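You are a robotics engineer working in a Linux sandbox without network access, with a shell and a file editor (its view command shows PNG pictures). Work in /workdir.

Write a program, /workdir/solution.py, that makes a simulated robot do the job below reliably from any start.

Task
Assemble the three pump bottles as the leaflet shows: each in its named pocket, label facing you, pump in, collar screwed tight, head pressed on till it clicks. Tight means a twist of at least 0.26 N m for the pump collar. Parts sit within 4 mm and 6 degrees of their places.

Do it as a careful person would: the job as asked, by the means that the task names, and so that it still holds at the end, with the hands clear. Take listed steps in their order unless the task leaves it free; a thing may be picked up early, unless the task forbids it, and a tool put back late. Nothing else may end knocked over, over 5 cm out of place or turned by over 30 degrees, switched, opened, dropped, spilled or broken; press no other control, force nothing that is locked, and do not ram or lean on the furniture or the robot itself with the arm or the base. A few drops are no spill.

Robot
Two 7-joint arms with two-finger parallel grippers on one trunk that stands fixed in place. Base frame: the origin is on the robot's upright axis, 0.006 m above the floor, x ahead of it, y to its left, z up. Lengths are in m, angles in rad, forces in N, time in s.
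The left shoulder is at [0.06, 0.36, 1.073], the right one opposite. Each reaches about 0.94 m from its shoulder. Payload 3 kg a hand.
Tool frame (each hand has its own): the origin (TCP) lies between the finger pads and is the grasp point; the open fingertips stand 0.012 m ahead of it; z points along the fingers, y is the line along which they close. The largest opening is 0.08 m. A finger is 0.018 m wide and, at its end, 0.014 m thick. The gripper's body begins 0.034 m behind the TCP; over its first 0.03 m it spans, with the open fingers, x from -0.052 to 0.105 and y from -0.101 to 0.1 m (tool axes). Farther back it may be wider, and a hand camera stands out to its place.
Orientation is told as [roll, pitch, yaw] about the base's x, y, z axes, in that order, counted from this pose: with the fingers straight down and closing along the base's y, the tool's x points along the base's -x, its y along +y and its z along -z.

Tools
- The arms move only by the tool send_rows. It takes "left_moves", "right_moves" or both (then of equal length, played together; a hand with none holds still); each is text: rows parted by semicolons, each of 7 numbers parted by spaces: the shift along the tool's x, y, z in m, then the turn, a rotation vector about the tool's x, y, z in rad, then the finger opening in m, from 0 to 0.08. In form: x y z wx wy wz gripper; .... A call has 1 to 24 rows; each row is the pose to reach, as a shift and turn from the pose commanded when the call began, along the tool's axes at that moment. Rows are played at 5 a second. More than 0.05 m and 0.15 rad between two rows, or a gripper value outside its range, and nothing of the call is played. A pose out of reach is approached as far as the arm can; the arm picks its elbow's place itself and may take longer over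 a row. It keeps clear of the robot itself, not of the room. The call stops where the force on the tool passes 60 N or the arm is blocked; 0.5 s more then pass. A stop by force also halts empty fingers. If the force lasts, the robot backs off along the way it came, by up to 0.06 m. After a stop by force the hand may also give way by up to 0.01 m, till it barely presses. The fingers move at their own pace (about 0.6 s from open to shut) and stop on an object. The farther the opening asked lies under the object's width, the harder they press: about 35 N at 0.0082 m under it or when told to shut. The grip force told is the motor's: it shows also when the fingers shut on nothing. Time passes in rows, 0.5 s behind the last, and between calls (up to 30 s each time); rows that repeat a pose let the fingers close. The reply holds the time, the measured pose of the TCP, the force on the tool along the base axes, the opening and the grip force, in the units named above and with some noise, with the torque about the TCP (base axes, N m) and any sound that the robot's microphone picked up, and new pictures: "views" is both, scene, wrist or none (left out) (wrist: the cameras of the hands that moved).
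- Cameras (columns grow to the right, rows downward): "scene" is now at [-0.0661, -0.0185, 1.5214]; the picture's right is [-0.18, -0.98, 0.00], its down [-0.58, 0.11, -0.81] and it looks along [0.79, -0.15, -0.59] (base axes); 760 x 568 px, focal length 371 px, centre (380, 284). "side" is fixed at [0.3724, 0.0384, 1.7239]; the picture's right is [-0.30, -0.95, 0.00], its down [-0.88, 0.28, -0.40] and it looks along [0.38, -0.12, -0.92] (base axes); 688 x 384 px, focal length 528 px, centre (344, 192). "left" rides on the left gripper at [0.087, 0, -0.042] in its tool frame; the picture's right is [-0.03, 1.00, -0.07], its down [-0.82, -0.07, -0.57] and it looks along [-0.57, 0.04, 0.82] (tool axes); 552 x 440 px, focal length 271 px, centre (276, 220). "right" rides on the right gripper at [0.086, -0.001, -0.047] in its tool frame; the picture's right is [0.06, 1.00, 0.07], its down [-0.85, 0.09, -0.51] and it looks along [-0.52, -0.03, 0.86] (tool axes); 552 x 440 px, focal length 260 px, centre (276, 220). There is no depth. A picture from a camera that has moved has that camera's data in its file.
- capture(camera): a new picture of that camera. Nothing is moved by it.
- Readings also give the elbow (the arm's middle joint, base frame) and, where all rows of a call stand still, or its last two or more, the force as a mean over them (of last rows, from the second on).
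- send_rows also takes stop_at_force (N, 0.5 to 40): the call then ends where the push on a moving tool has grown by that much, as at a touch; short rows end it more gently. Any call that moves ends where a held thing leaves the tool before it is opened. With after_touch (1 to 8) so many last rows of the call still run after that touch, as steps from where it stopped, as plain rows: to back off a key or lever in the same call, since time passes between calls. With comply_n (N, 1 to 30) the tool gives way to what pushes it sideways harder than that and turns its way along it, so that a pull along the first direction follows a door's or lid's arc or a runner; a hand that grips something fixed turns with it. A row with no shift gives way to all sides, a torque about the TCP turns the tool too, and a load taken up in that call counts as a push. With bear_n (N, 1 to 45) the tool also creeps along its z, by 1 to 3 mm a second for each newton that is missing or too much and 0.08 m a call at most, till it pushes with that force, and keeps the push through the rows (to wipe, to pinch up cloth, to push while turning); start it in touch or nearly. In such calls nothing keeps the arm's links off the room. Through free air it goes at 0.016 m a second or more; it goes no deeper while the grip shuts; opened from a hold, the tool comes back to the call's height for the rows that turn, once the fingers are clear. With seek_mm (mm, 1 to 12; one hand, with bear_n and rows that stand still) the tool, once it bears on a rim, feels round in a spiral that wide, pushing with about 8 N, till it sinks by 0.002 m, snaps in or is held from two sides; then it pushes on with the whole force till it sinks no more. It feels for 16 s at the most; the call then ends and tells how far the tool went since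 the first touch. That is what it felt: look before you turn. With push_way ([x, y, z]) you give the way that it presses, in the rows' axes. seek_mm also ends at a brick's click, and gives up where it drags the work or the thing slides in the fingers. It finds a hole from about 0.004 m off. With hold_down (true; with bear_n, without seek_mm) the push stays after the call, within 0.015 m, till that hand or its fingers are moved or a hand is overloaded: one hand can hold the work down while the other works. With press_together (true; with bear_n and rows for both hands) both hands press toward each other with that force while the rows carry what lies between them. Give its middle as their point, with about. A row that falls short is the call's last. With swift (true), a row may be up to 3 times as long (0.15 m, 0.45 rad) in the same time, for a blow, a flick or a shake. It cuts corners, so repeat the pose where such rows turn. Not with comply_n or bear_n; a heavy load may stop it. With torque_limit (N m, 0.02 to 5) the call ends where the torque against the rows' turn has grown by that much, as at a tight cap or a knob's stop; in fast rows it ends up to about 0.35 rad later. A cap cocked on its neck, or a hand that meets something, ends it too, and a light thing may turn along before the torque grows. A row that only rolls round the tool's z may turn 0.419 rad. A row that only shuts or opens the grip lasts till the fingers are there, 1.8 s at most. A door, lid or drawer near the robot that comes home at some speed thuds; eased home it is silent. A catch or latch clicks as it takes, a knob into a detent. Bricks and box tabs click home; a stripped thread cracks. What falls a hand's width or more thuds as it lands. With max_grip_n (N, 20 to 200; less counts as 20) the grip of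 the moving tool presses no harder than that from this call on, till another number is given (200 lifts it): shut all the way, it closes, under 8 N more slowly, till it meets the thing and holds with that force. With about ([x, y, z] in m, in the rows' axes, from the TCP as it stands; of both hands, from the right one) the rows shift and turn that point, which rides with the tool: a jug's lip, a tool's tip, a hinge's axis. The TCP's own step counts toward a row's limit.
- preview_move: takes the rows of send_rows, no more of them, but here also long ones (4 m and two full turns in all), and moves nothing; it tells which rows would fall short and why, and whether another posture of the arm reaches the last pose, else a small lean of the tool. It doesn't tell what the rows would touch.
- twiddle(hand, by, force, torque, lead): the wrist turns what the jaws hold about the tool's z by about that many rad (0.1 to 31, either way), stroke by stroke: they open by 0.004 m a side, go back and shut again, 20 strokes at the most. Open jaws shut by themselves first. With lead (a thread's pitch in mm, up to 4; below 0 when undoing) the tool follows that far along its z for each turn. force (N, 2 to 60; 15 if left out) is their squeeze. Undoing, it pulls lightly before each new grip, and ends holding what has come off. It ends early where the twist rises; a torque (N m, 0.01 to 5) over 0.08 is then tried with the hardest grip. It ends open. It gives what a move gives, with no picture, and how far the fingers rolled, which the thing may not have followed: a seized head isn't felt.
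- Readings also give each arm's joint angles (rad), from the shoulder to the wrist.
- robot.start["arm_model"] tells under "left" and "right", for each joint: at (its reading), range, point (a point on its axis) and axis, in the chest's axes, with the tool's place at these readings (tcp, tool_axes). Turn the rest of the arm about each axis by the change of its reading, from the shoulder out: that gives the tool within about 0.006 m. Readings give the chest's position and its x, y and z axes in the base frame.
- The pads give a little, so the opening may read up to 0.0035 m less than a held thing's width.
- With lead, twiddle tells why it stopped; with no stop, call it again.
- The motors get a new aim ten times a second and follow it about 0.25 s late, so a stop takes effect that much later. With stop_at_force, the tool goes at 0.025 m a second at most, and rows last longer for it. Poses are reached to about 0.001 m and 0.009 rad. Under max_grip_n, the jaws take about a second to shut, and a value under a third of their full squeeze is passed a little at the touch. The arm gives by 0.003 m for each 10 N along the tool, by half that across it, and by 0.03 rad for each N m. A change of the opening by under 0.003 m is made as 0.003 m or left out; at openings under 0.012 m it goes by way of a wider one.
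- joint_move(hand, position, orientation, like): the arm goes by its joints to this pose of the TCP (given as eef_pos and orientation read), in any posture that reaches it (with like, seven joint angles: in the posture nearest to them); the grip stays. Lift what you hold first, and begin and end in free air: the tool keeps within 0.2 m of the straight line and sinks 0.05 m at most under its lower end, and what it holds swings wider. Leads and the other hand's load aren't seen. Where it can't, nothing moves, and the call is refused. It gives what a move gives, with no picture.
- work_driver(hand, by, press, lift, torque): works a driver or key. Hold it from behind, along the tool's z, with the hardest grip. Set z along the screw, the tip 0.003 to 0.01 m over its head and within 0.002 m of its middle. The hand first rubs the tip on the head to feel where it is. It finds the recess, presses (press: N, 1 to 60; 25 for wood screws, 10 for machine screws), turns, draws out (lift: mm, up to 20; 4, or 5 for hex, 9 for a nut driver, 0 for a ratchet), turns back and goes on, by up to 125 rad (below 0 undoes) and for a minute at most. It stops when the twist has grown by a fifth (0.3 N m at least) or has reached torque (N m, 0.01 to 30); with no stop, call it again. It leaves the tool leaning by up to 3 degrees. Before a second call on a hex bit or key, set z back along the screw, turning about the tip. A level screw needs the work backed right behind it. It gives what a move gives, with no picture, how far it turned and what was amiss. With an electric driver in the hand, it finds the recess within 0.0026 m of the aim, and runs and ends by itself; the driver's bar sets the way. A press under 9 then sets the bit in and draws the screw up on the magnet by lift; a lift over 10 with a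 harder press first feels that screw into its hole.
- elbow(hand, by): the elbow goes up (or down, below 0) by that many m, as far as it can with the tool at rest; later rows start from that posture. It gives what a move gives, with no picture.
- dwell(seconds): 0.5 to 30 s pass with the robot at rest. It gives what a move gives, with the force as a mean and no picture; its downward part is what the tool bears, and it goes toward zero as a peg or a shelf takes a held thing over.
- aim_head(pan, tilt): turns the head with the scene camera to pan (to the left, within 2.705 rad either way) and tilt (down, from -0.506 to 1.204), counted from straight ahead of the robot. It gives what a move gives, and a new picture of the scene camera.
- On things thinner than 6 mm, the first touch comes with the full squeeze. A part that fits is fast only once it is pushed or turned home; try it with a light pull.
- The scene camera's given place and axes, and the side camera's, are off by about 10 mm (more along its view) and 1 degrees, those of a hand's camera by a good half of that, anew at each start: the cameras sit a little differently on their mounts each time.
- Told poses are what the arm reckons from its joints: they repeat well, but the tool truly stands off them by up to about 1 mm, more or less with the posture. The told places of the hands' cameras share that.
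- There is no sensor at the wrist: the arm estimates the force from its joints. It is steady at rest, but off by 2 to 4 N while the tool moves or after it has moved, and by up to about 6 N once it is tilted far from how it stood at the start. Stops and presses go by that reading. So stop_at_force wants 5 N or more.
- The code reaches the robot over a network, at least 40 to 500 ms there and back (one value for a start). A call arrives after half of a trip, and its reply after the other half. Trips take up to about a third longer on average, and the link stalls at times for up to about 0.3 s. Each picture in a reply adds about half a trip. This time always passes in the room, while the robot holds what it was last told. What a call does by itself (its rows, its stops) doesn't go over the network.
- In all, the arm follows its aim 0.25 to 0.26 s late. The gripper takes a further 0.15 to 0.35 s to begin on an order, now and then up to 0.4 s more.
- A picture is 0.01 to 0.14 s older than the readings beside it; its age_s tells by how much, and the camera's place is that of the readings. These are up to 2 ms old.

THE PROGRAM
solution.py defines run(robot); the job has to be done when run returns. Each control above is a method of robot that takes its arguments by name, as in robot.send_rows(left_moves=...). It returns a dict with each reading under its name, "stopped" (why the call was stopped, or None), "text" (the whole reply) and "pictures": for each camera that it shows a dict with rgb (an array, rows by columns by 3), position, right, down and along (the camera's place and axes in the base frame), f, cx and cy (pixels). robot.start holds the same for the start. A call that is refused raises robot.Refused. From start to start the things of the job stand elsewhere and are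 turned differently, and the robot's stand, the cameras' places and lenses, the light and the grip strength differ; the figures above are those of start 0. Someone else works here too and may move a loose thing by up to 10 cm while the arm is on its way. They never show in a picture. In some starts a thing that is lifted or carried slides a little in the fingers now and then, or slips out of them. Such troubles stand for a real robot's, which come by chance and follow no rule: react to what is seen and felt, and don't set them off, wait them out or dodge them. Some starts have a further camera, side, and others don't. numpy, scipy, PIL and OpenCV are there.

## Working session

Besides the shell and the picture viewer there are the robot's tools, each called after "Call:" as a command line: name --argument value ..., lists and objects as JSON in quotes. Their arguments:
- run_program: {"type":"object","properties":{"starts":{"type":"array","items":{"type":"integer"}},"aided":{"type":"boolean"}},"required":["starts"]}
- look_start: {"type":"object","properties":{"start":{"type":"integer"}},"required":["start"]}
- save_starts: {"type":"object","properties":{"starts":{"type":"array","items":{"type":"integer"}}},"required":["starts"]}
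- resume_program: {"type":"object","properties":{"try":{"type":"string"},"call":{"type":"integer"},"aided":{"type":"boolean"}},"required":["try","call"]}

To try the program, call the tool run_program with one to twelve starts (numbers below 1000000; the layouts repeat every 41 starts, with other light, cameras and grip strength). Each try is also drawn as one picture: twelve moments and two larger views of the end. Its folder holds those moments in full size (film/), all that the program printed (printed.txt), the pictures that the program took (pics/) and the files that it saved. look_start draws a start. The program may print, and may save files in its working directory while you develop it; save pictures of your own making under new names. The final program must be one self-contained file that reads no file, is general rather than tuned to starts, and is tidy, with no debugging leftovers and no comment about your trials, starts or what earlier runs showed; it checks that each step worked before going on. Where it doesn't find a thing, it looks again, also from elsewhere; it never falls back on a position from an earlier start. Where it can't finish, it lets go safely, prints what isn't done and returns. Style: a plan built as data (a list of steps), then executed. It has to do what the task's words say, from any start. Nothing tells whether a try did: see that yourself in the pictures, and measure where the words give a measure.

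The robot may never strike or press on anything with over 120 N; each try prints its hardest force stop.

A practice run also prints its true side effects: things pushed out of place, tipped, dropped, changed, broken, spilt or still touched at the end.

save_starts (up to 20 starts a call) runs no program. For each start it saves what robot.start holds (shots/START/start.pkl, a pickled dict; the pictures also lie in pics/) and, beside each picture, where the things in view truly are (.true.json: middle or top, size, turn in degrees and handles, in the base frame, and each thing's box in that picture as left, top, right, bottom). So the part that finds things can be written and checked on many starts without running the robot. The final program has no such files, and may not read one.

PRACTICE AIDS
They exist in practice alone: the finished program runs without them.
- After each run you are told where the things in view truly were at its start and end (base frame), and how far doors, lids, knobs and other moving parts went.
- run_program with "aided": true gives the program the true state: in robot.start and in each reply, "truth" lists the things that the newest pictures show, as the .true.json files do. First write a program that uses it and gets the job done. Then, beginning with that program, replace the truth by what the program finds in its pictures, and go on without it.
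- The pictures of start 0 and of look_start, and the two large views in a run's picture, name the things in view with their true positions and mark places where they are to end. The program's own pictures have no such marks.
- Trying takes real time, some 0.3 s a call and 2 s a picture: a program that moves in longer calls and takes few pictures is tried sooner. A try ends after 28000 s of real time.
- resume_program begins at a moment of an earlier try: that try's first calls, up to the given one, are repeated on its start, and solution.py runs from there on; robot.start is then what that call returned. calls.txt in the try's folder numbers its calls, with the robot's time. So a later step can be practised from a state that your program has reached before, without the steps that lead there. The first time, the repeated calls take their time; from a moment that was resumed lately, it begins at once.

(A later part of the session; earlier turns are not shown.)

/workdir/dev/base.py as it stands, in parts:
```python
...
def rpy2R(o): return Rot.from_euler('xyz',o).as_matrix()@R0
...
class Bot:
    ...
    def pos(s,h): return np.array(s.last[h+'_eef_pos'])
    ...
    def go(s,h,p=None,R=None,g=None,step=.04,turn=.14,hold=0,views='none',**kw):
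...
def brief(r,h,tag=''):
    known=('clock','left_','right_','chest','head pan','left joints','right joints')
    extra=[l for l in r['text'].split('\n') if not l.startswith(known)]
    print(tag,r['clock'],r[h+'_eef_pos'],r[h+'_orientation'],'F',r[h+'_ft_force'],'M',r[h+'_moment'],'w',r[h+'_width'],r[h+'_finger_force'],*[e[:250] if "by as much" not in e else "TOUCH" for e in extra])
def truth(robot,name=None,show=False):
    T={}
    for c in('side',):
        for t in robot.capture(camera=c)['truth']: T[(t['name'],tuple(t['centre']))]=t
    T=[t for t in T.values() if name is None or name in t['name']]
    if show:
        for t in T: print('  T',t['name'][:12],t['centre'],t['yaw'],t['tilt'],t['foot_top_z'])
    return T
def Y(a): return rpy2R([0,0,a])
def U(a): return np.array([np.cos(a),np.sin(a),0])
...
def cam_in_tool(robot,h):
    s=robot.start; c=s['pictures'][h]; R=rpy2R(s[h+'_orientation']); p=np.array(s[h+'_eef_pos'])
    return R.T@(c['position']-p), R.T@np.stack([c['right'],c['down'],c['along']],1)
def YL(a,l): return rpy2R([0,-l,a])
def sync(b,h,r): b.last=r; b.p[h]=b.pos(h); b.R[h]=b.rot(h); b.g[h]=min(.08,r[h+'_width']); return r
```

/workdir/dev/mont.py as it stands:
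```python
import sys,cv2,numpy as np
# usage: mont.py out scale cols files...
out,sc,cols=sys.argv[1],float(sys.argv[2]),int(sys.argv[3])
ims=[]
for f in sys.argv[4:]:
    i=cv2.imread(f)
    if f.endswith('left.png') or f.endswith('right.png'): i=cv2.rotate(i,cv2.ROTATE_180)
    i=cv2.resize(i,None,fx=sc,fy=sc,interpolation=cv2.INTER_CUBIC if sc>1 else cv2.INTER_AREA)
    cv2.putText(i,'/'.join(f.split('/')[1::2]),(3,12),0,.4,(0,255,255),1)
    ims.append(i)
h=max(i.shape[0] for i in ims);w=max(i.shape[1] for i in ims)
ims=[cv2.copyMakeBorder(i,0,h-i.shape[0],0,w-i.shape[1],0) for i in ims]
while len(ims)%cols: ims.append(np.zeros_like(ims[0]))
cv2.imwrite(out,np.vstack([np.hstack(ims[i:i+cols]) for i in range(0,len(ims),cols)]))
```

Call:
resume_program --try "010_start0" --call 110 --aided true

```text
start 0: the program ran to its end; ended at 345 s after 45 calls; force stops 0; side effects: the hand isn't clear of pump engine; picture: runs/013_start0/film.png
truly, at the start (base frame, m): stone bottle holder middle [0.785, -0.058, 0.75], turned -173.0 degrees; brown shampoo bottle middle [0.772, 0.28, 0.792], turned -132.0 degrees; pump with dip tube middle [0.699, -0.242, 0.812], turned -168.0 degrees; green conditioner bottle middle [0.723, 0.168, 0.792], turned 88.0 degrees; pump with dip tube middle [0.701, -0.312, 0.812], turned 41.0 degrees; blue body wash bottle middle [0.689, 0.291, 0.792], turned 114.0 degrees; pump with dip tube middle [0.703, -0.381, 0.812], turned -120.0 degrees; pump collar middle [0.636, -0.215, 0.746], turned -24.0 degrees; pump head middle [0.559, -0.249, 0.748], turned -59.0 degrees; pump collar middle [0.63, -0.301, 0.746], turned -149.0 degrees; pump head middle [0.563, -0.309, 0.748], turned -138.0 degrees; pump collar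 middle [0.639, -0.406, 0.746], turned -142.0 degrees; pump head middle [0.573, -0.377, 0.748], turned -50.0 degrees; pump tray middle [0.641, -0.314, 0.789], turned -88.0 degrees; bottle tray middle [0.741, 0.248, 0.742], turned -73.0 degrees
truly, at the end (base frame, m): stone bottle holder middle [0.695, -0.132, 0.75], turned 168.0 degrees; brown shampoo bottle middle [0.771, -0.148, 0.797], turned 169.0 degrees; pump with dip tube middle [0.77, -0.148, 0.817], turned 125.0 degrees; green conditioner bottle middle [0.694, -0.132, 0.797], turned 168.0 degrees; pump with dip tube middle [0.695, -0.132, 0.817], turned -26.0 degrees; blue body wash bottle middle [0.619, -0.116, 0.797], turned 169.0 degrees; pump with dip tube middle [0.619, -0.116, 0.817], turned 175.0 degrees; pump collar middle [0.636, -0.216, 0.746], turned -24.0 degrees; pump head middle [0.559, -0.249, 0.748], turned -59.0 degrees; pump collar middle [0.694, -0.132, 0.854], turned 142.0 degrees; pump head middle [0.563, -0.309, 0.748], turned -139.0 degrees; pump collar middle [0.619, -0.116, 0.847], turned 38.0 degrees; pump head middle [0.573, -0.378, 0.748], turned -51.0 degrees; pump tray middle [0.641, -0.314, 0.789], turned -88.0 degrees; bottle tray middle [0.741, 0.248, 0.742], turned -73.0 degrees; pump bottle leaflet middle [1.042, -0.086, 0.866], turned -94.0 degrees
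0.0 0 [0.734, 0.767]
  T green conditioner bottle [0.618, -0.041, 0.797] -90.0 0 [0.743, 0.851]
  T pump with dip tube [0.618, -0.041, 0.817] 76.0 0 [0.75, 0.884]
  T pump collar [0.618, -0.041, 0.854] -116.0 0 [0.846, 0.862]
down 244.4 [0.6369, -0.4073, 0.762] [-0.007, -0.201, 0.028] F [-1.6, 0.3, 1.3] M [-0.16, -0.03, -0.12] w 0.0462 0.0 TOUCH
grip 246.2 [0.6375, -0.407, 0.7621] [-0.005, -0.201, 0.028] F [-0.5, -1.0, 0.6] M [-0.07, 0.01, -0.13] w 0.0327 34.8
  T stone bottle holder [0.618, -0.041, 0.75] -90.0 0 [0.734, 0.767]
  T blue body wash bottle [0.618, -0.119, 0.797] -90.0 0 [0.743, 0.851]
  T pump with dip tube [0.618, -0.118, 0.817] -90.0 0 [0.75, 0.884]
  T pump collar [0.62, -0.117, 0.901] -109.0 1 [0.893, 0.909]
on 0.8655 254.9 [0.6178, -0.1183, 0.8745] [0.005, -0.201, 0.602] F [-1.2, 1.4, 1.3] M [-0.18, -0.01, -0.17] w 0.0327 34.8 TOUCH
  T stone bottle holder [0.618, -0.041, 0.75] -90.0 0 [0.734, 0.767]
  T blue body wash bottle [0.618, -0.119, 0.797] -90.0 0 [0.743, 0.851]
  T pump with dip tube [0.619, -0.118, 0.817] -90.0 1 [0.75, 0.884]
  T pump collar [0.62, -0.117, 0.859] -109.0 1 [0.85, 0.867]
  T stone bottle holder [0.618, -0.041, 0.75] -90.0 0 [0.734, 0.767]
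  T blue body wash bottle [0.618, -0.119, 0.797] -91.0 0 [0.743, 0.851]
  T pump with dip tube [0.618, -0.119, 0.817] -84.0 0 [0.75, 0.884]
  T pump collar [0.618, -0.119, 0.854] -110.0 0 [0.846, 0.862]
 290.1 [0.617, -0.1186, 0.8688] [-0.009, 0.001, 0.874] F [-0.8, 0.9, 0.6] M [-0.24, 0.04, -0.09] w 0.0505 0.1 fingers rolled: 6.004 strokes: 4
  T stone bottle holder [0.618, -0.041, 0.75] -90.0 0 [0.734, 0.767]
  T blue body wash bottle [0.618, -0.119, 0.797] -91.0 0 [0.743, 0.851]
  T pump with dip tube [0.618, -0.119, 0.817] -83.0 0 [0.75, 0.884]
  T pump collar [0.618, -0.119, 0.851] -93.0 0 [0.843, 0.859]
 344.8 [0.6169, -0.1181, 0.8657] [-0.024, -0.017, 0.601] F [1.2, 0.1, 1.0] M [-0.13, 0.18, -0.18] w 0.0505 0.0 fingers rolled: 9.652 strokes: 6 stopped: the twist at the wrist rose to the torque asked for
  T stone bottle holder [0.695, -0.132, 0.75] 168.0 0 [0.734, 0.767]
  T green conditioner bottle [0.694, -0.132, 0.797] 168.0 0 [0.743, 0.851]
  T pump with dip tube [0.695, -0.132, 0.817] -26.0 0 [0.75, 0.884]
  T blue body wash bottle [0.619, -0.116, 0.797] 169.0 0 [0.743, 0.851]
  T pump with dip tube [0.619, -0.116, 0.817] 175.0 0 [0.75, 0.884]
  T pump collar [0.694, -0.132, 0.854] 142.0 0 [0.846, 0.862]
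  T pump collar [0.619, -0.116, 0.847] 38.0 0 [0.839, 0.855]
```

```bash
cd /workdir; grep -v "  T " runs/013_start0/printed.txt | head -6;  grep "collar" runs/013_start0/printed.txt | head -3; tail -7 runs/013_start0/calls.txt
cat > dev/t5.py <<'E'
def run(robot):
    b=Bot(robot); h='right'
    def show():
        for t in b.r.capture(camera=h)['truth']:
            if 'holder' in t['name'] or 'collar' in t['name'] and abs(t['centre'][1]-b.p[h][1])<.03: print('  T',t['name'],t['centre'],t['yaw'],t['tilt'],t['foot_top_z'])
    c=np.array([.6175,-.1187,.860])
    b.go(h,c)
    def turn(a,rate=.4,lead=.003,**kw):
        n=int(np.ceil(abs(a)/rate))
        rows=';'.join('0 0 %.5f 0 0 %.4f %.4f'%(lead*a*i/n/6.283,a*i/n,b.g[h]) for i in range(1,n+1))
        g=b.g[h]; r=robot.send_rows(right_moves=rows,**kw); b.last=r
        if r['stopped'] or 'bear_n' in kw: sync(b,h,r); b.g[h]=g
        else: b.p[h]=b.p[h]+b.R[h][:,2]*lead*a/6.283; b.R[h]=b.R[h]@Rot.from_rotvec([0,0,a]).as_matrix()
        brief(r,h,'turn %.2f'%a); 
        if abs(a)>1: print('    ',r[h+'_elbow'],r[h+'_joint angles'])
        return r
    turn(-2.4,lead=0)
    for i in range(3):
        b.go(h,g=0); turn(4,torque_limit=.3); show(); b.go(h,g=.044); turn(-4,lead=0)
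    b.go(h,g=0)
    for i in range(25):
        r=turn(.15,rate=.05,bear_n=20)
        if i==0: m0=r[h+'_moment'][2]
        if r[h+'_moment'][2]-m0>.1: show()
E
cat dev/base.py dev/t5.py > solution.py
```

```text
down 196.8 [0.6198, -0.2164, 0.8267] [0.002, -0.196, 0.031] F [-1.1, 0.5, 0.8] M [-0.16, -0.07, -0.25] w 0.0459 0.1 TOUCH
grip 198.8 [0.6199, -0.2163, 0.827] [0.002, -0.196, 0.031] F [-1.1, 0.8, 0.9] M [-0.14, -0.06, -0.28] w 0.0 26.9
on 0.8655 205.2 [0.6195, 0.0384, 0.8972] [-0.002, -0.197, 0.6] F [-1.8, -0.9, 1.8] M [-0.03, 0.02, -0.2] w 0.0 26.8 TOUCH
down 219.6 [0.6304, -0.3019, 0.7533] [-0.002, -0.099, 0.033] F [-0.8, -0.4, 1.7] M [-0.1, -0.02, -0.1] w 0.0455 0.1
grip 220.9 [0.6304, -0.3021, 0.7532] [-0.002, -0.099, 0.033] F [-1.1, -0.2, 1.1] M [-0.15, -0.01, -0.08] w 0.033 35.2
on 0.8655 230.1 [0.618, -0.0411, 0.861] [-0.002, -0.105, 0.599] F [0.2, 1.6, 1.5] M [-0.05, -0.04, -0.11] w 0.033 35.0 TOUCH
  T pump collar [0.618, -0.042, 0.908] -116.0 0 [0.9, 0.916]
  T pump collar [0.618, -0.041, 0.854] -116.0 0 [0.846, 0.862]
  T pump collar [0.618, -0.041, 0.854] -116.0 0 [0.846, 0.862]
149 257.7 s send_rows
150 257.9 s capture
151 258.9 s send_rows
152 290.1 s twiddle
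153 290.2 s capture
154 344.8 s twiddle
155 345.0 s capture
```

Call:
resume_program --try "013_start0" --call 150 --aided true

```text
start 0: the program ran to its end; ended at 324 s after 53 calls; force stops 0; side effects: pump collar is still touched; picture: runs/014_start0/film.png
truly, at the start (base frame, m): stone bottle holder middle [0.785, -0.058, 0.75], turned -173.0 degrees; brown shampoo bottle middle [0.772, 0.28, 0.792], turned -132.0 degrees; pump with dip tube middle [0.699, -0.242, 0.812], turned -168.0 degrees; green conditioner bottle middle [0.723, 0.168, 0.792], turned 88.0 degrees; pump with dip tube middle [0.701, -0.312, 0.812], turned 41.0 degrees; blue body wash bottle middle [0.689, 0.291, 0.792], turned 114.0 degrees; pump with dip tube middle [0.703, -0.381, 0.812], turned -120.0 degrees; pump collar middle [0.636, -0.215, 0.746], turned -24.0 degrees; pump head middle [0.559, -0.249, 0.748], turned -59.0 degrees; pump collar middle [0.63, -0.301, 0.746], turned -149.0 degrees; pump head middle [0.563, -0.309, 0.748], turned -138.0 degrees; pump collar middle [0.639, -0.406, 0.746], turned -142.0 degrees; pump head middle [0.573, -0.377, 0.748], turned -50.0 degrees; pump tray middle [0.641, -0.314, 0.789], turned -88.0 degrees; bottle tray middle [0.741, 0.248, 0.742], turned -73.0 degrees
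truly, at the end (base frame, m): stone bottle holder middle [0.688, -0.08, 0.75], turned -150.0 degrees; brown shampoo bottle middle [0.755, -0.041, 0.797], turned -150.0 degrees; pump with dip tube middle [0.755, -0.041, 0.817], turned 167.0 degrees; green conditioner bottle middle [0.688, -0.08, 0.797], turned -150.0 degrees; pump with dip tube middle [0.688, -0.079, 0.817], turned 16.0 degrees; blue body wash bottle middle [0.621, -0.119, 0.797], turned -152.0 degrees; pump with dip tube middle [0.621, -0.119, 0.817], turned -143.0 degrees; pump collar middle [0.637, -0.215, 0.746], turned -24.0 degrees; pump head middle [0.559, -0.249, 0.748], turned -59.0 degrees; pump collar middle [0.688, -0.08, 0.854], turned -176.0 degrees; pump head middle [0.564, -0.308, 0.748], turned -138.0 degrees; pump collar middle [0.621, -0.119, 0.847], turned 69.0 degrees; pump head middle [0.574, -0.377, 0.748], turned -50.0 degrees; pump tray middle [0.641, -0.313, 0.789], turned -88.0 degrees; bottle tray middle [0.743, 0.248, 0.742], turned -72.0 degrees; pump bottle leaflet middle [1.042, -0.086, 0.866], turned -94.0 degrees
309.7 [0.6189, -0.1175, 0.8525] [-0.002, -0.005, 0.611] F [-3.3, -2.8, 20.2] M [0.05, 0.04, 0.1] w 0.0327 35.3
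  T stone bottle holder [0.618, -0.041, 0.75] -90.0 0 [0.734, 0.767]
  T pump collar [0.619, -0.118, 0.847] 145.0 0 [0.839, 0.855]
turn 0.15 311.3 [0.6194, -0.1178, 0.8524] [-0.001, -0.007, 0.466] F [-0.1, 0.0, 16.2] M [-0.38, 0.19, 0.27] w 0.0327 35.4
  T stone bottle holder [0.622, -0.04, 0.75] -92.0 0 [0.734, 0.767]
  T pump collar [0.62, -0.118, 0.847] 137.0 0 [0.839, 0.855]
turn 0.15 312.9 [0.6199, -0.1174, 0.8526] [-0.002, -0.011, 0.326] F [3.4, -0.5, 18.6] M [-0.1, 0.42, 0.62] w 0.0327 35.2
  T stone bottle holder [0.627, -0.04, 0.75] -95.0 0 [0.734, 0.767]
  T pump collar [0.62, -0.118, 0.847] 129.0 0 [0.839, 0.855]
turn 0.15 314.4 [0.6206, -0.1171, 0.8525] [-0.002, -0.012, 0.162] F [0.6, 0.0, 18.7] M [-0.14, -0.01, 0.19] w 0.0327 35.3
  T stone bottle holder [0.635, -0.041, 0.75] -100.0 0 [0.734, 0.767]
  T pump collar [0.621, -0.117, 0.847] 120.0 0 [0.839, 0.855]
turn 0.15 316.1 [0.6209, -0.1178, 0.8525] [-0.002, -0.012, 0.019] F [2.8, -2.4, 20.2] M [-0.41, 0.1, 0.49] w 0.0327 35.2
  T stone bottle holder [0.646, -0.044, 0.75] -108.0 0 [0.734, 0.767]
  T pump collar [0.621, -0.118, 0.847] 112.0 0 [0.839, 0.855]
turn 0.15 317.7 [0.621, -0.1179, 0.8525] [0.0, -0.012, -0.126] F [1.9, -0.4, 20.6] M [-0.22, 0.28, 0.33] w 0.0327 35.2
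  T stone bottle holder [0.656, -0.048, 0.75] -116.0 0 [0.734, 0.767]
  T pump collar [0.621, -0.118, 0.847] 104.0 0 [0.839, 0.855]
turn 0.15 319.2 [0.6208, -0.1181, 0.8525] [0.0, -0.011, -0.276] F [1.6, -0.9, 20.7] M [-0.39, 0.16, 0.3] w 0.0327 35.1
  T stone bottle holder [0.665, -0.054, 0.75] -125.0 0 [0.734, 0.767]
  T pump collar [0.621, -0.118, 0.847] 95.0 0 [0.839, 0.855]
turn 0.15 320.8 [0.621, -0.1184, 0.8524] [0.0, -0.011, -0.431] F [0.7, -1.3, 22.1] M [-0.32, 0.29, 0.4] w 0.0327 34.6
  T stone bottle holder [0.675, -0.062, 0.75] -133.0 0 [0.734, 0.767]
  T pump collar [0.621, -0.119, 0.847] 86.0 0 [0.839, 0.855]
turn 0.15 322.4 [0.6208, -0.1182, 0.8524] [0.0, -0.012, -0.583] F [1.6, -3.8, 21.0] M [-0.23, 0.27, 0.21] w 0.0327 35.3
  T stone bottle holder [0.682, -0.07, 0.75] -142.0 0 [0.734, 0.767]
  T pump collar [0.621, -0.118, 0.847] 77.0 0 [0.839, 0.855]
turn 0.15 324.1 [0.6203, -0.1182, 0.8524] [0.004, -0.009, -0.73] F [2.4, 0.1, 18.6] M [-0.28, 0.33, 0.34] w 0.0327 34.9
  T stone bottle holder [0.688, -0.08, 0.75] -150.0 0 [0.734, 0.767]
  T pump collar [0.621, -0.119, 0.847] 69.0 0 [0.839, 0.855]
```

```bash
cd /workdir; head -24 runs/014_start0/printed.txt | cut -c1-200
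```

```text
turn -2.40 260.9 [0.6175, -0.1194, 0.8591] [0.002, -0.002, 3.002] F [0.9, 0.0, 1.7] M [-0.16, 0.2, -0.06] w 0.0455 0.1
     [0.309, -0.397, 1.2821] [-0.396, 0.693, 0.855, 1.96, -0.716, 0.827, -2.142]
turn 4.00 265.5 [0.6179, -0.1191, 0.8576] [0.0, 0.003, -0.996] F [0.3, -0.3, 0.8] M [-0.14, -0.05, -0.09] w 0.0323 34.5
     [0.267, -0.2911, 1.316] [0.271, 0.48, 0.14, 2.002, -0.099, 0.667, 1.47]
  T stone bottle holder [0.618, -0.041, 0.75] -90.0 0 [0.734, 0.767]
  T pump collar [0.618, -0.119, 0.852] 21.0 0 [0.844, 0.86]
turn -4.00 269.6 [0.6174, -0.118, 0.8576] [0.0, 0.004, 3.011] F [-0.4, 1.0, 0.8] M [-0.3, 0.12, -0.21] w 0.0446 0.1
     [0.3091, -0.395, 1.282] [-0.389, 0.691, 0.846, 1.962, -0.717, 0.817, -2.145]
turn 4.00 274.2 [0.6175, -0.1186, 0.8558] [-0.003, 0.0, -1.002] F [-1.0, -0.4, 1.5] M [-0.27, -0.13, -0.12] w 0.033 34.6
     [0.2692, -0.292, 1.3141] [0.258, 0.485, 0.154, 1.998, -0.117, 0.668, 1.489]
  T stone bottle holder [0.618, -0.041, 0.75] -90.0 0 [0.734, 0.767]
  T pump collar [0.618, -0.119, 0.851] 152.0 0 [0.843, 0.859]
turn -4.00 278.2 [0.6169, -0.1187, 0.8559] [0.002, 0.003, 3.011] F [0.1, 0.4, -0.4] M [-0.19, 0.15, -0.15] w 0.0442 0.0
     [0.3099, -0.398, 1.279] [-0.401, 0.703, 0.862, 1.96, -0.738, 0.824, -2.133]
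turn 4.00 282.8 [0.6171, -0.1187, 0.8543] [0.0, -0.003, -1.002] F [2.0, 0.1, 0.6] M [-0.04, 0.21, -0.22] w 0.0323 34.7
     [0.2691, -0.291, 1.3139] [0.265, 0.487, 0.147, 2.004, -0.117, 0.658, 1.491]
  T stone bottle holder [0.618, -0.041, 0.75] -90.0 0 [0.734, 0.767]
  T pump collar [0.617, -0.118, 0.849] -77.0 0 [0.841, 0.857]
turn -4.00 287.1 [0.6169, -0.1188, 0.854] [0.005, 0.002, 3.005] F [0.2, 0.6, 0.7] M [-0.15, 0.11, -0.22] w 0.0436 0.1
     [0.3109, -0.398, 1.278] [-0.396, 0.707, 0.855, 1.958, -0.74, 0.822, -2.128]
turn 0.15 290.2 [0.618, -0.1177, 0.8536] [0.007, 0.003, 2.854] F [-2.3, -3.1, 21.1] M [-0.25, 0.34, -0.04] w 0.0327 35.4
turn 0.15 291.5 [0.6182, -0.1178, 0.8535] [0.003, 0.005, 2.705] F [-3.0, -2.0, 20.0] M [-0.24, 0.19, -0.09] w 0.0327 34.4
turn 0.15 292.8 [0.6183, -0.1177, 0.8534] [0.002, 0.005, 2.555] F [-2.8, 0.4, 20.5] M [-0.48, 0.23, -0.06] w 0.0327 34.9
turn 0.15 294.1 [0.6185, -0.1176, 0.8533] [0.003, 0.003, 2.4] F [-2.1, -1.2, 19.9] M [-0.34, 0.1, -0.1] w 0.0327 35.2
```

```bash
cd /workdir; grep -n "turn 0.15" runs/014_start0/printed.txt | sed -n 10,16p | cut -c1-130; awk '$2>300 && $2<309' runs/014_start0/calls.txt
cat > dev/t5.py <<'E'
def run(robot):
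    b=Bot(robot); h='right'; b.g[h]=0
    def show():
        T=b.r.capture(camera=h)['truth']
        return [t['yaw'] for t in T if 'holder' in t['name'] or ('collar' in t['name'] or 'blue' in t['name']) and abs(t['centre'][1]-b.p[h][1])<.03]
    b.go(h,g=.044); b.go(h,[.6175,-.1187,.854],Y(1.57)); b.go(h,g=0)
    c=b.p[h].copy(); a=1.57
    def step(d,dz,pic=True):
        nonlocal a
        a-=d; r=b.go(h,c-Z*dz,Y(a),turn=.03,hold=2); print('%.2f'%a,r[h+'_orientation'][2],r[h+'_eef_pos'][2],r[h+'_ft_force'],r[h+'_moment'][2],show() if pic else '',[l for l in r['text'].split('\n') if 'sound' in l or 'crack' in l]); return r[h+'_moment'][2]
    m0=step(0,.004,0); step(0,.008,0); m0=step(0.05,.011)
    while step(.06,.011,0)<m0+.1: pass
    for i in range(6): step(.04,.011)
    b.go(h,c); b.go(h,g=.044)
    H=[t for t in robot.capture(camera='side')['truth'] if 'holder' in t['name']][0]; y=np.radians(H['yaw'])
    p=np.array(H['centre'])-U(y)*.108+U(y+np.pi/2)*.058; p[2]=.76
    b.go('left',p+[0,.05,.25],YL(-np.pi/2,.15),0); brief(b.go('left',p,stop_at_force=10),'left')
    b.go(h,g=0)
    for i in range(24): step(.06,0,i%2)
E
cat dev/base.py dev/t5.py > solution.py
```

```text
30:turn 0.15 301.9 [0.6182, -0.1176, 0.8528] [-0.002, 0.005, 1.506] F [-1.9, -1.6, 19.7] M [-0.18, 0.39, -0.1] w 0.0327 34.7
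31:turn 0.15 303.2 [0.6183, -0.1175, 0.8527] [-0.002, 0.003, 1.356] F [-1.1, -2.5, 21.1] M [-0.29, 0.54, 0.03] w 0.0327 34.7
32:turn 0.15 304.5 [0.6184, -0.1176, 0.8526] [-0.002, 0.002, 1.206] F [-2.5, -2.2, 20.1] M [-0.21, 0.34, -0.13] w 0.0327 35.1
33:turn 0.15 305.9 [0.6184, -0.1176, 0.8525] [-0.002, 0.0, 1.054] F [-2.4, -1.6, 19.3] M [-0.21, 0.39, -0.1] w 0.0327 34.5
34:turn 0.15 307.1 [0.6186, -0.1175, 0.8525] [-0.002, -0.004, 0.903] F [-4.3, -1.4, 20.4] M [-0.04, 0.32, -0.14] w 0.0327 35.4
35:turn 0.15 308.4 [0.619, -0.1175, 0.8525] [-0.002, -0.005, 0.754] F [-4.8, -2.5, 21.7] M [-0.08, 0.21, -0.04] w 0.0327 34.5
36:turn 0.15 309.7 [0.6189, -0.1175, 0.8525] [-0.002, -0.005, 0.611] F [-3.3, -2.8, 20.2] M [0.05, 0.04, 0.1] w 0.0327 35.3
177 300.6 s send_rows
178 301.9 s send_rows
179 303.2 s send_rows
180 304.5 s send_rows
181 305.9 s send_rows
182 307.1 s send_rows
183 308.4 s send_rows
```

Call:
resume_program --try "014_start0" --call 180 --aided true

```text
start 0: the program ran to its end; ended at 399 s after 70 calls; force stops 0; side effects: pump caddy is still touched; pump collar is still touched; pump bottle shampoo is still touched; picture: runs/015_start0/film.png
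truly, at the start (base frame, m): stone bottle holder middle [0.785, -0.058, 0.75], turned -173.0 degrees; brown shampoo bottle middle [0.772, 0.28, 0.792], turned -132.0 degrees; pump with dip tube middle [0.699, -0.242, 0.812], turned -168.0 degrees; green conditioner bottle middle [0.723, 0.168, 0.792], turned 88.0 degrees; pump with dip tube middle [0.701, -0.312, 0.812], turned 41.0 degrees; blue body wash bottle middle [0.689, 0.291, 0.792], turned 114.0 degrees; pump with dip tube middle [0.703, -0.381, 0.812], turned -120.0 degrees; pump collar middle [0.636, -0.215, 0.746], turned -24.0 degrees; pump head middle [0.559, -0.249, 0.748], turned -59.0 degrees; pump collar middle [0.63, -0.301, 0.746], turned -149.0 degrees; pump head middle [0.563, -0.309, 0.748], turned -138.0 degrees; pump collar middle [0.639, -0.406, 0.746], turned -142.0 degrees; pump head middle [0.573, -0.377, 0.748], turned -50.0 degrees; pump tray middle [0.641, -0.314, 0.789], turned -88.0 degrees; bottle tray middle [0.741, 0.248, 0.742], turned -73.0 degrees
truly, at the end (base frame, m): stone bottle holder middle [0.614, -0.04, 0.75], turned -94.0 degrees; brown shampoo bottle middle [0.619, 0.035, 0.798], turned -94.0 degrees; pump with dip tube middle [0.62, 0.033, 0.819], turned -137.0 degrees; green conditioner bottle middle [0.614, -0.04, 0.797], turned -94.0 degrees; pump with dip tube middle [0.613, -0.04, 0.817], turned 72.0 degrees; blue body wash bottle middle [0.609, -0.116, 0.798], turned -94.0 degrees; pump with dip tube middle [0.609, -0.115, 0.818], turned -102.0 degrees; pump collar middle [0.637, -0.215, 0.746], turned -24.0 degrees; pump head middle [0.559, -0.249, 0.748], turned -59.0 degrees; pump collar middle [0.614, -0.04, 0.854], turned -120.0 degrees; pump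 head middle [0.564, -0.308, 0.748], turned -138.0 degrees; pump collar middle [0.609, -0.114, 0.848], turned 112.0 degrees; pump head middle [0.574, -0.377, 0.748], turned -50.0 degrees; bottle tray middle [0.741, 0.248, 0.742], turned -73.0 degrees; pump tray middle [0.641, -0.313, 0.789], turned -88.0 degrees; pump bottle leaflet middle [1.042, -0.086, 0.866], turned -94.0 degrees
1.57 1.567 0.8493 [-0.5, -0.8, 18.2] -0.19  []
1.57 1.567 0.8492 [-2.0, -0.7, 26.6] -0.22  []
1.52 1.52 0.8492 [-5.2, -1.7, 34.2] -0.05 [-90.0, -90.0, 177.0] []
1.46 1.464 0.8492 [-3.9, -1.7, 34.5] 0.02  []
1.40 1.401 0.8492 [-4.1, -1.1, 32.2] -0.07  []
1.34 1.344 0.8491 [-4.8, -1.6, 32.2] -0.06  []
1.28 1.285 0.8491 [-5.0, -2.2, 34.1] -0.01  []
1.22 1.22 0.8491 [-4.4, -1.7, 32.9] -0.08  []
1.16 1.164 0.8491 [-4.1, -1.8, 34.0] 0.0  []
1.10 1.106 0.849 [-4.4, -0.4, 32.8] -0.03  []
1.04 1.038 0.849 [-6.1, -1.7, 33.7] -0.03  []
0.98 0.984 0.849 [-4.7, -1.4, 32.1] 0.06  []
0.94 0.95 0.849 [-5.1, -2.4, 32.1] 0.01 [-90.0, -91.0, 145.0] []
0.90 0.904 0.849 [-5.4, -1.9, 32.8] 0.13 [-90.0, -91.0, 142.0] []
0.86 0.867 0.849 [-6.1, -3.0, 33.6] 0.13 [-90.0, -91.0, 140.0] []
0.82 0.827 0.849 [-4.7, -1.8, 32.8] 0.06 [-90.0, -92.0, 138.0] []
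0.78 0.789 0.849 [-4.1, -2.5, 32.0] 0.22 [-90.0, -92.0, 136.0] []
0.74 0.754 0.849 [-5.4, -1.1, 32.3] 0.26 [-90.0, -92.0, 134.0] []
 356.4 [0.6771, 0.069, 0.7637] [-0.002, -0.15, -1.571] F [-0.5, 0.5, 1.6] M [-0.19, 0.02, -0.05] w 0.0 25.7 TOUCH
0.68 0.701 0.85 [-1.7, -0.5, 1.1] 0.23  []
0.62 0.648 0.85 [-0.7, 0.6, 0.0] 0.36 [-91.0, -93.0, 129.0] []
0.56 0.588 0.85 [-0.2, 0.0, 0.0] 0.37  []
0.50 0.523 0.8501 [-0.1, -3.3, 1.1] 0.25 [-91.0, -93.0, 126.0] []
0.44 0.463 0.8501 [-0.1, -0.6, 2.8] 0.26  []
0.38 0.402 0.8502 [-1.8, 0.3, 1.2] 0.2 [-91.0, -93.0, 125.0] []
0.32 0.349 0.8502 [-1.1, -0.8, 2.9] 0.48  []
0.26 0.295 0.8502 [-3.1, -0.7, 1.8] 0.66 [-92.0, -94.0, 121.0] []
0.20 0.241 0.8502 [-2.9, -1.2, 1.8] 0.67  []
0.14 0.181 0.8502 [-1.2, -1.1, 2.8] 0.94 [-92.0, -94.0, 116.0] []
0.08 0.117 0.8502 [-2.4, 0.7, 2.9] 0.77  []
0.02 0.054 0.8502 [-2.1, -1.1, 1.7] 0.69 [-92.0, -94.0, 114.0] []
-0.04 -0.002 0.8502 [0.6, -0.8, 4.2] 0.65  []
-0.10 -0.073 0.8502 [-1.2, -1.3, 2.7] 0.53 [-93.0, -94.0, 113.0] []
-0.16 -0.134 0.8502 [-0.3, -0.6, 1.7] 0.56  []
-0.22 -0.194 0.85 [-1.5, -1.1, 1.1] 0.45 [-93.0, -95.0, 112.0] []
-0.28 -0.263 0.8502 [0.3, -3.6, 2.9] 0.14  []
-0.34 -0.321 0.8503 [-0.7, -3.9, 3.7] 0.14 [-93.0, -95.0, 112.0] []
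-0.40 -0.372 0.8502 [-0.6, -5.0, 3.0] 0.4  []
-0.46 -0.431 0.8503 [0.4, -4.9, 2.0] 0.58 [-93.0, -95.0, 112.0] []
-0.52 -0.492 0.8504 [0.0, -6.1, 3.5] 0.6  []
-0.58 -0.55 0.8502 [-1.6, -6.9, 4.0] 0.66 [-94.0, -95.0, 111.0] []
-0.64 -0.621 0.8512 [0.7, -5.8, 3.1] 0.26  []
-0.70 -0.679 0.8512 [0.5, -6.9, 4.9] 0.28 [-94.0, -94.0, 112.0] []
```

```bash
cd /workdir; cat > dev/t5.py <<'E'
def run(robot):
    b=Bot(robot); h='right'; b.g[h]=0
    b.go(h,g=.044); b.go(h,[.6175,-.1187,.96],Y(.5)); b.go(h,[.45,-.35,.96],Y(0))
    T=truth(robot)+robot.capture(camera=h)['truth']
    def show():
        for t in b.r.capture(camera=h)['truth']:
            if 'pump' in t['name'] and t['centre'][2]>.79 and abs(t['centre'][1]-b.p[h][1])<.03 and 'collar' not in t['name']: print('  T',t['name'][:9],t['centre'],t['yaw'],t['tilt'],t['foot_top_z'],end='')
        print()
    for i,(y,yb) in enumerate([(-.377,-.118),(-.309,-.04)]):
        D=[t for t in T if 'head' in t['name'] and abs(t['centre'][1]-y)<.01][0]; a=np.radians(D['yaw'])+np.pi/2
        P=[t for t in T if 'dip' in t['name'] and abs(t['centre'][1]-yb)<.01][0]
        c=np.array(D['centre'])+U(a)*.012; c[2]=D['foot_top_z'][0]+.016
        b.go(h,c+Z*.2,Y(a)); b.go(h,c+Z*.04,views='wrist'); brief(b.go(h,c,step=.01,stop_at_force=10),h)
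        brief(b.go(h,g=0,views='wrist'),h); b.go(h,c+Z*.2)
        t=np.array(P['centre']); t[2]=P['foot_top_z'][1]+.016; t[0]+=.0015*i
        b.go(h,t+Z*.05,Y(0)); b.go(h,t+Z*.004); show()
        brief(b.go(h,t-Z*.02,step=.002,stop_at_force=5),h,'%.4f'%t[2]); show()
        if i==0:
            for j in range(7): brief(b.go(h,b.p[h]-Z*.002),h)
        else:
            brief(b.go(h,hold=3,bear_n=35,seek_mm=3),h); sync(b,h,b.last)
        show(); b.go(h,b.pos(h),g=0);b.go(h,g=.044); b.go(h,b.p[h]+Z*.04); show(); b.go(h,b.p[h]+Z*.04)
E
cat dev/base.py dev/t5.py > solution.py
```

```text
(no output)
```

Call:
resume_program --try "014_start0" --call 180 --aided true

```text
start 0: the program ran to its end; ended at 364 s after 45 calls; force stops 0; side effects: none; picture: runs/016_start0/film.png
truly, at the start (base frame, m): stone bottle holder middle [0.785, -0.058, 0.75], turned -173.0 degrees; brown shampoo bottle middle [0.772, 0.28, 0.792], turned -132.0 degrees; pump with dip tube middle [0.699, -0.242, 0.812], turned -168.0 degrees; green conditioner bottle middle [0.723, 0.168, 0.792], turned 88.0 degrees; pump with dip tube middle [0.701, -0.312, 0.812], turned 41.0 degrees; blue body wash bottle middle [0.689, 0.291, 0.792], turned 114.0 degrees; pump with dip tube middle [0.703, -0.381, 0.812], turned -120.0 degrees; pump collar middle [0.636, -0.215, 0.746], turned -24.0 degrees; pump head middle [0.559, -0.249, 0.748], turned -59.0 degrees; pump collar middle [0.63, -0.301, 0.746], turned -149.0 degrees; pump head middle [0.563, -0.309, 0.748], turned -138.0 degrees; pump collar middle [0.639, -0.406, 0.746], turned -142.0 degrees; pump head middle [0.573, -0.377, 0.748], turned -50.0 degrees; pump tray middle [0.641, -0.314, 0.789], turned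 -88.0 degrees; bottle tray middle [0.741, 0.248, 0.742], turned -73.0 degrees
truly, at the end (base frame, m): stone bottle holder middle [0.618, -0.041, 0.75], turned -90.0 degrees; brown shampoo bottle middle [0.619, 0.037, 0.797], turned -90.0 degrees; pump with dip tube middle [0.619, 0.036, 0.817], turned -134.0 degrees; green conditioner bottle middle [0.619, -0.04, 0.797], turned -90.0 degrees; pump with dip tube middle [0.619, -0.04, 0.817], turned 76.0 degrees; blue body wash bottle middle [0.619, -0.118, 0.797], turned -90.0 degrees; pump with dip tube middle [0.619, -0.118, 0.817], turned -81.0 degrees; pump collar middle [0.638, -0.214, 0.746], turned -24.0 degrees; pump head middle [0.56, -0.248, 0.748], turned -59.0 degrees; pump collar middle [0.619, -0.04, 0.854], turned -116.0 degrees; pump head middle [0.607, -0.039, 0.886], turned -93.0 degrees; pump collar middle [0.619, -0.118, 0.848], turned 180.0 degrees; pump head middle [0.61, -0.118, 0.894], turned -90.0 degrees; pump tray middle [0.643, -0.312, 0.789], turned -88.0 degrees; bottle tray middle [0.741, 0.248, 0.742], turned -73.0 degrees; pump bottle leaflet middle [1.042, -0.086, 0.866], turned -94.0 degrees
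31 34.7
  T pump with [0.619, -0.118, 0.817] -81.0 0 [0.75, 0.884]  T pump head [0.61, -0.118, 0.901] -90.0 0 [0.891, 0.911]
0.9000 327.4 [0.6201, -0.1173, 0.8965] [0.0, -0.002, 0.0] F [-0.5, -0.1, 2.3] M [-0.25, 0.02, -0.15] w 0.0231 34.7 TOUCH
  T pump with [0.619, -0.118, 0.817] -81.0 0 [0.75, 0.884]  T pump head [0.61, -0.118, 0.894] -90.0 0 [0.884, 0.904]
 328.6 [0.6197, -0.1175, 0.8965] [0.0, -0.004, 0.0] F [-0.4, 0.0, 5.0] M [-0.12, 0.01, -0.13] w 0.0231 34.7
 329.4 [0.6204, -0.1172, 0.8964] [0.0, -0.004, 0.0] F [-1.7, -0.5, 9.1] M [-0.11, 0.03, -0.16] w 0.0231 35.1
 330.4 [0.6203, -0.1173, 0.8963] [0.001, -0.005, 0.0] F [-2.1, -0.5, 11.8] M [-0.07, 0.04, -0.17] w 0.0231 34.8
 331.2 [0.6205, -0.1173, 0.8962] [0.002, -0.007, 0.0] F [-2.6, -0.8, 15.7] M [-0.06, 0.07, -0.17] w 0.0231 35.0
 332.2 [0.621, -0.1174, 0.8961] [0.002, -0.007, 0.0] F [-3.8, -0.9, 19.6] M [-0.07, 0.11, -0.15] w 0.0231 35.2
 333.1 [0.6211, -0.1171, 0.896] [0.002, -0.009, 0.0] F [-4.3, -1.6, 23.9] M [-0.14, 0.12, -0.14] w 0.0231 35.2
 334.0 [0.6214, -0.1169, 0.896] [0.002, -0.01, 0.0] F [-4.5, -2.6, 28.1] M [-0.18, 0.15, -0.09] w 0.0231 34.6
  T pump with [0.62, -0.118, 0.817] -81.0 1 [0.75, 0.884]  T pump head [0.611, -0.117, 0.894] -90.0 0 [0.884, 0.904]
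  T pump with [0.619, -0.118, 0.817] -81.0 0 [0.75, 0.884]  T pump head [0.61, -0.118, 0.894] -90.0 0 [0.884, 0.905]
 345.7 [0.5698, -0.3189, 0.7607] [-0.004, -0.004, -0.841] F [0.2, 0.5, 2.3] M [-0.23, 0.14, -0.04] w 0.0442 0.4 TOUCH
 346.9 [0.5697, -0.3184, 0.7607] [-0.004, -0.004, -0.841] F [0.7, 0.6, 2.0] M [-0.19, 0.16, 0.09] w 0.0218 34.6
  T pump with [0.618, -0.041, 0.817] 76.0 0 [0.75, 0.884]  T pump head [0.607, -0.04, 0.893] -93.0 1 [0.883, 0.904]
0.9000 354.4 [0.6202, -0.0407, 0.9051] [0.005, 0.005, 0.002] F [0.8, 0.7, 1.3] M [-0.21, 0.21, -0.13] w 0.0218 35.1 TOUCH
  T pump with [0.618, -0.041, 0.817] 76.0 0 [0.75, 0.884]  T pump head [0.608, -0.04, 0.893] -93.0 1 [0.883, 0.904]
 359.1 [0.6213, -0.0395, 0.8979] [-0.004, 0.003, 0.0] F [0.0, 0.3, 5.5] M [-0.07, 0.28, -0.13] w 0.0218 34.6 the right tool went since the first touch: [0.0012, 0.0007, -0.007] heard: snap stopped in row 4 (right hand): it sank and bears again, or is held from two sides; the commanded pose is now the measured one
  T pump with [0.62, -0.04, 0.817] 76.0 1 [0.75, 0.884]  T pump head [0.609, -0.039, 0.886] -93.0 1 [0.875, 0.896]
  T pump with [0.619, -0.04, 0.817] 76.0 0 [0.75, 0.884]  T pump head [0.607, -0.039, 0.886] -93.0 0 [0.876, 0.896]
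```

```bash
cd /workdir; python3 dev/mont.py view/a.png 1.15 3 $(ls runs/016_start0/pics/*right.png | sed -n 2,7p)
```

```text
(no output)
```

View /workdir/view/a.png

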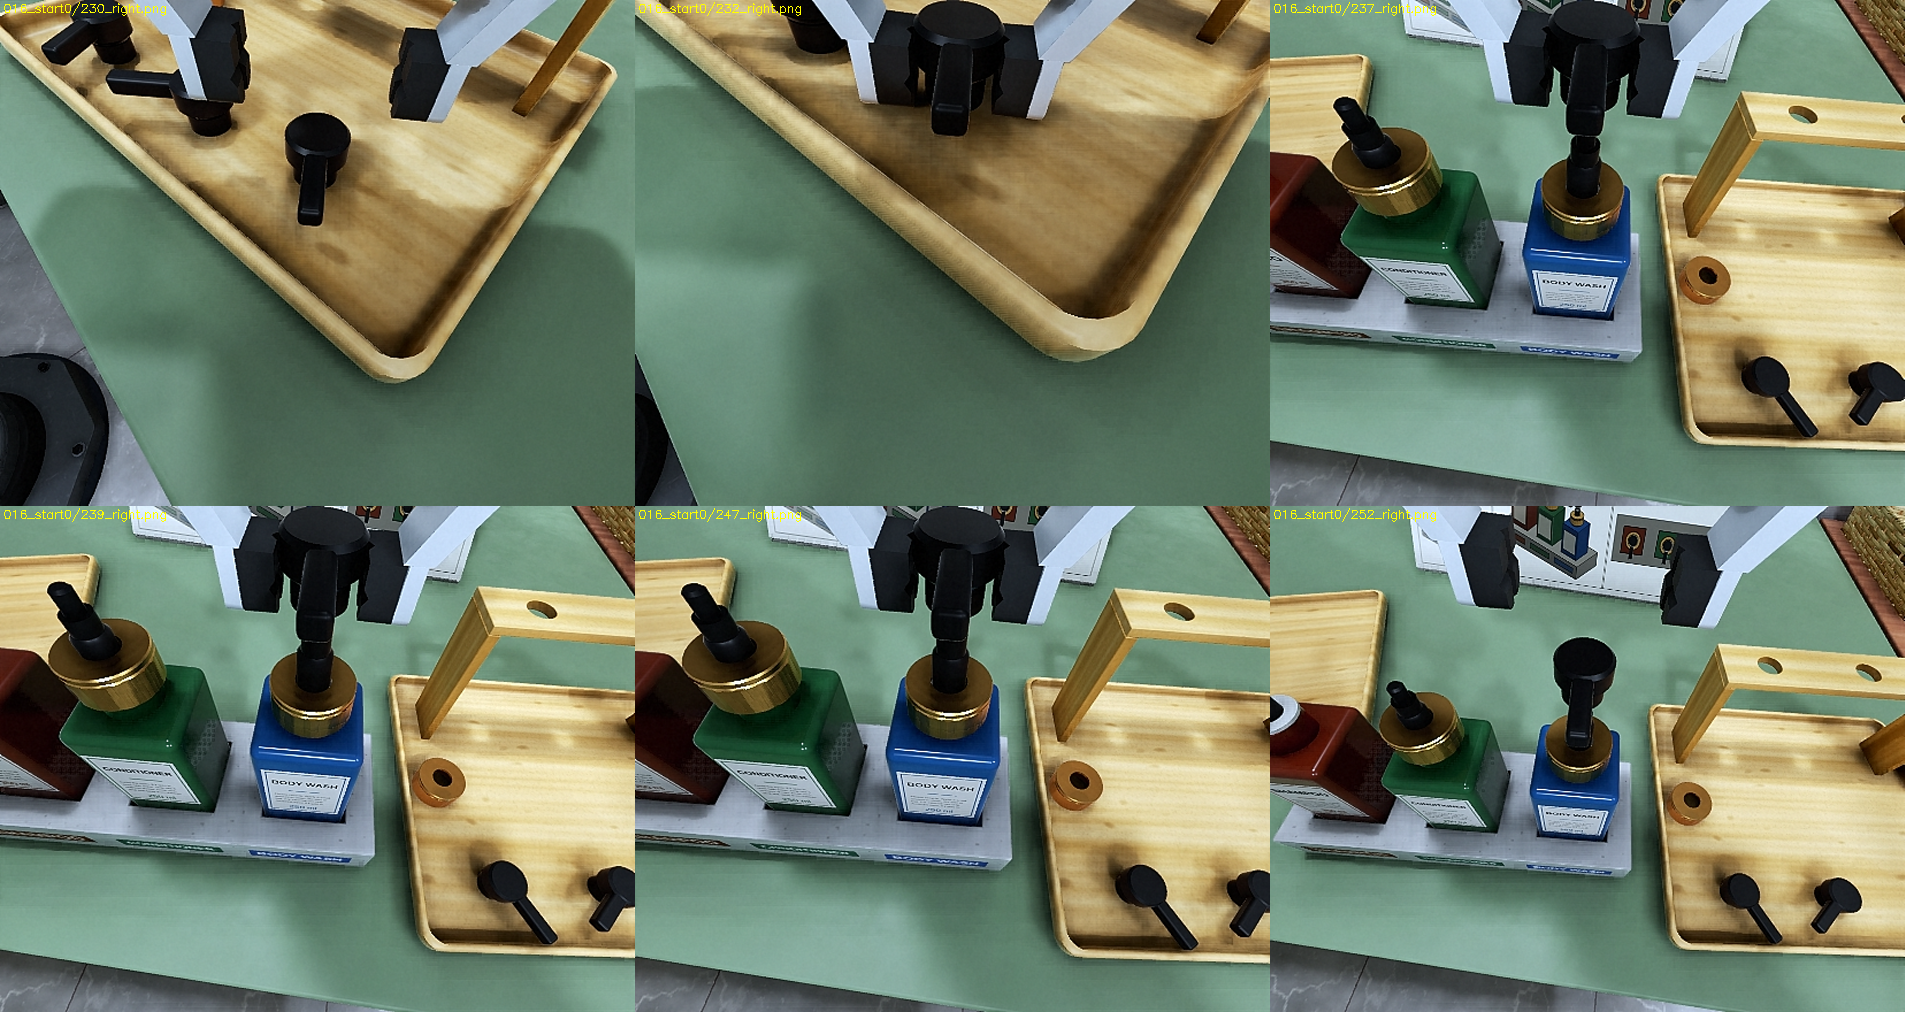

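```bash
cd /workdir
python3 - <<'E'
import json,numpy as np,cv2
def rect(f,plane_y,out):
    c=json.load(open(f+'.json')); im=cv2.imread(f+'.png')
    xs=np.arange(-.13,.13,.0004); zs=np.arange(.16,-.03,-.0004)
    X,Zz=np.meshgrid(xs,zs); P=np.stack([.5-X,X*0+plane_y,1.05+Zz],-1)-c['position']
    z=P@c['along']; u=P@c['right']/z*c['f']+c['cx']-.5; v=P@c['down']/z*c['f']+c['cy']-.5
    r=cv2.remap(im,u.astype('f4'),v.astype('f4'),cv2.INTER_CUBIC); r=(255*(r/255.)**.6).astype('u1')
    for x in np.arange(-.12,.121,.02):
        u=int((x+.13)/.0004); cv2.line(r,(u,0),(u,999),(0,255,0),1); cv2.putText(r,'%d'%round(x*1000),(u+1,10),0,.35,(0,0,255))
    for z in np.arange(-.02,.15,.02):
        v=int((.16-z)/.0004); cv2.line(r,(0,v),(999,v),(0,255,0),1); cv2.putText(r,'%d'%round(z*1000),(1,v-1),0,.35,(0,0,255))
    return r
cv2.imwrite('view/a.png',np.hstack([rect('runs/012_start0/pics/004_left',-.2,0),rect('runs/012_start0/pics/009_left',-.148,0)]))
import pickle,glob
import sys; sys.path.insert(0,'dev'); from base import *
M=[]
for f in glob.glob('shots/*/start.pkl'):
    s=pickle.load(open(f,'rb'))
    for h in('left','right'):
        c=s['pictures'][h]; R=rpy2R(s[h+'_orientation']); M.append([*(R.T@(c['position']-s[h+'_eef_pos'])),*(R.T@c['along']),c['f']])
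M=np.array(M); print(M.min(0).round(3),M.max(0).round(3),M.std(0).round(4))
E
```

```text
[ 8.300e-02 -7.000e-03 -4.800e-02 -6.300e-01 -7.000e-02  7.760e-01
  2.405e+02] [ 9.500e-02  7.000e-03 -4.000e-02 -4.900e-01  6.900e-02  8.720e-01
  3.055e+02] [2.80000e-03 3.90000e-03 2.00000e-03 4.05000e-02 4.08000e-02 2.75000e-02
 1.80661e+01]
```

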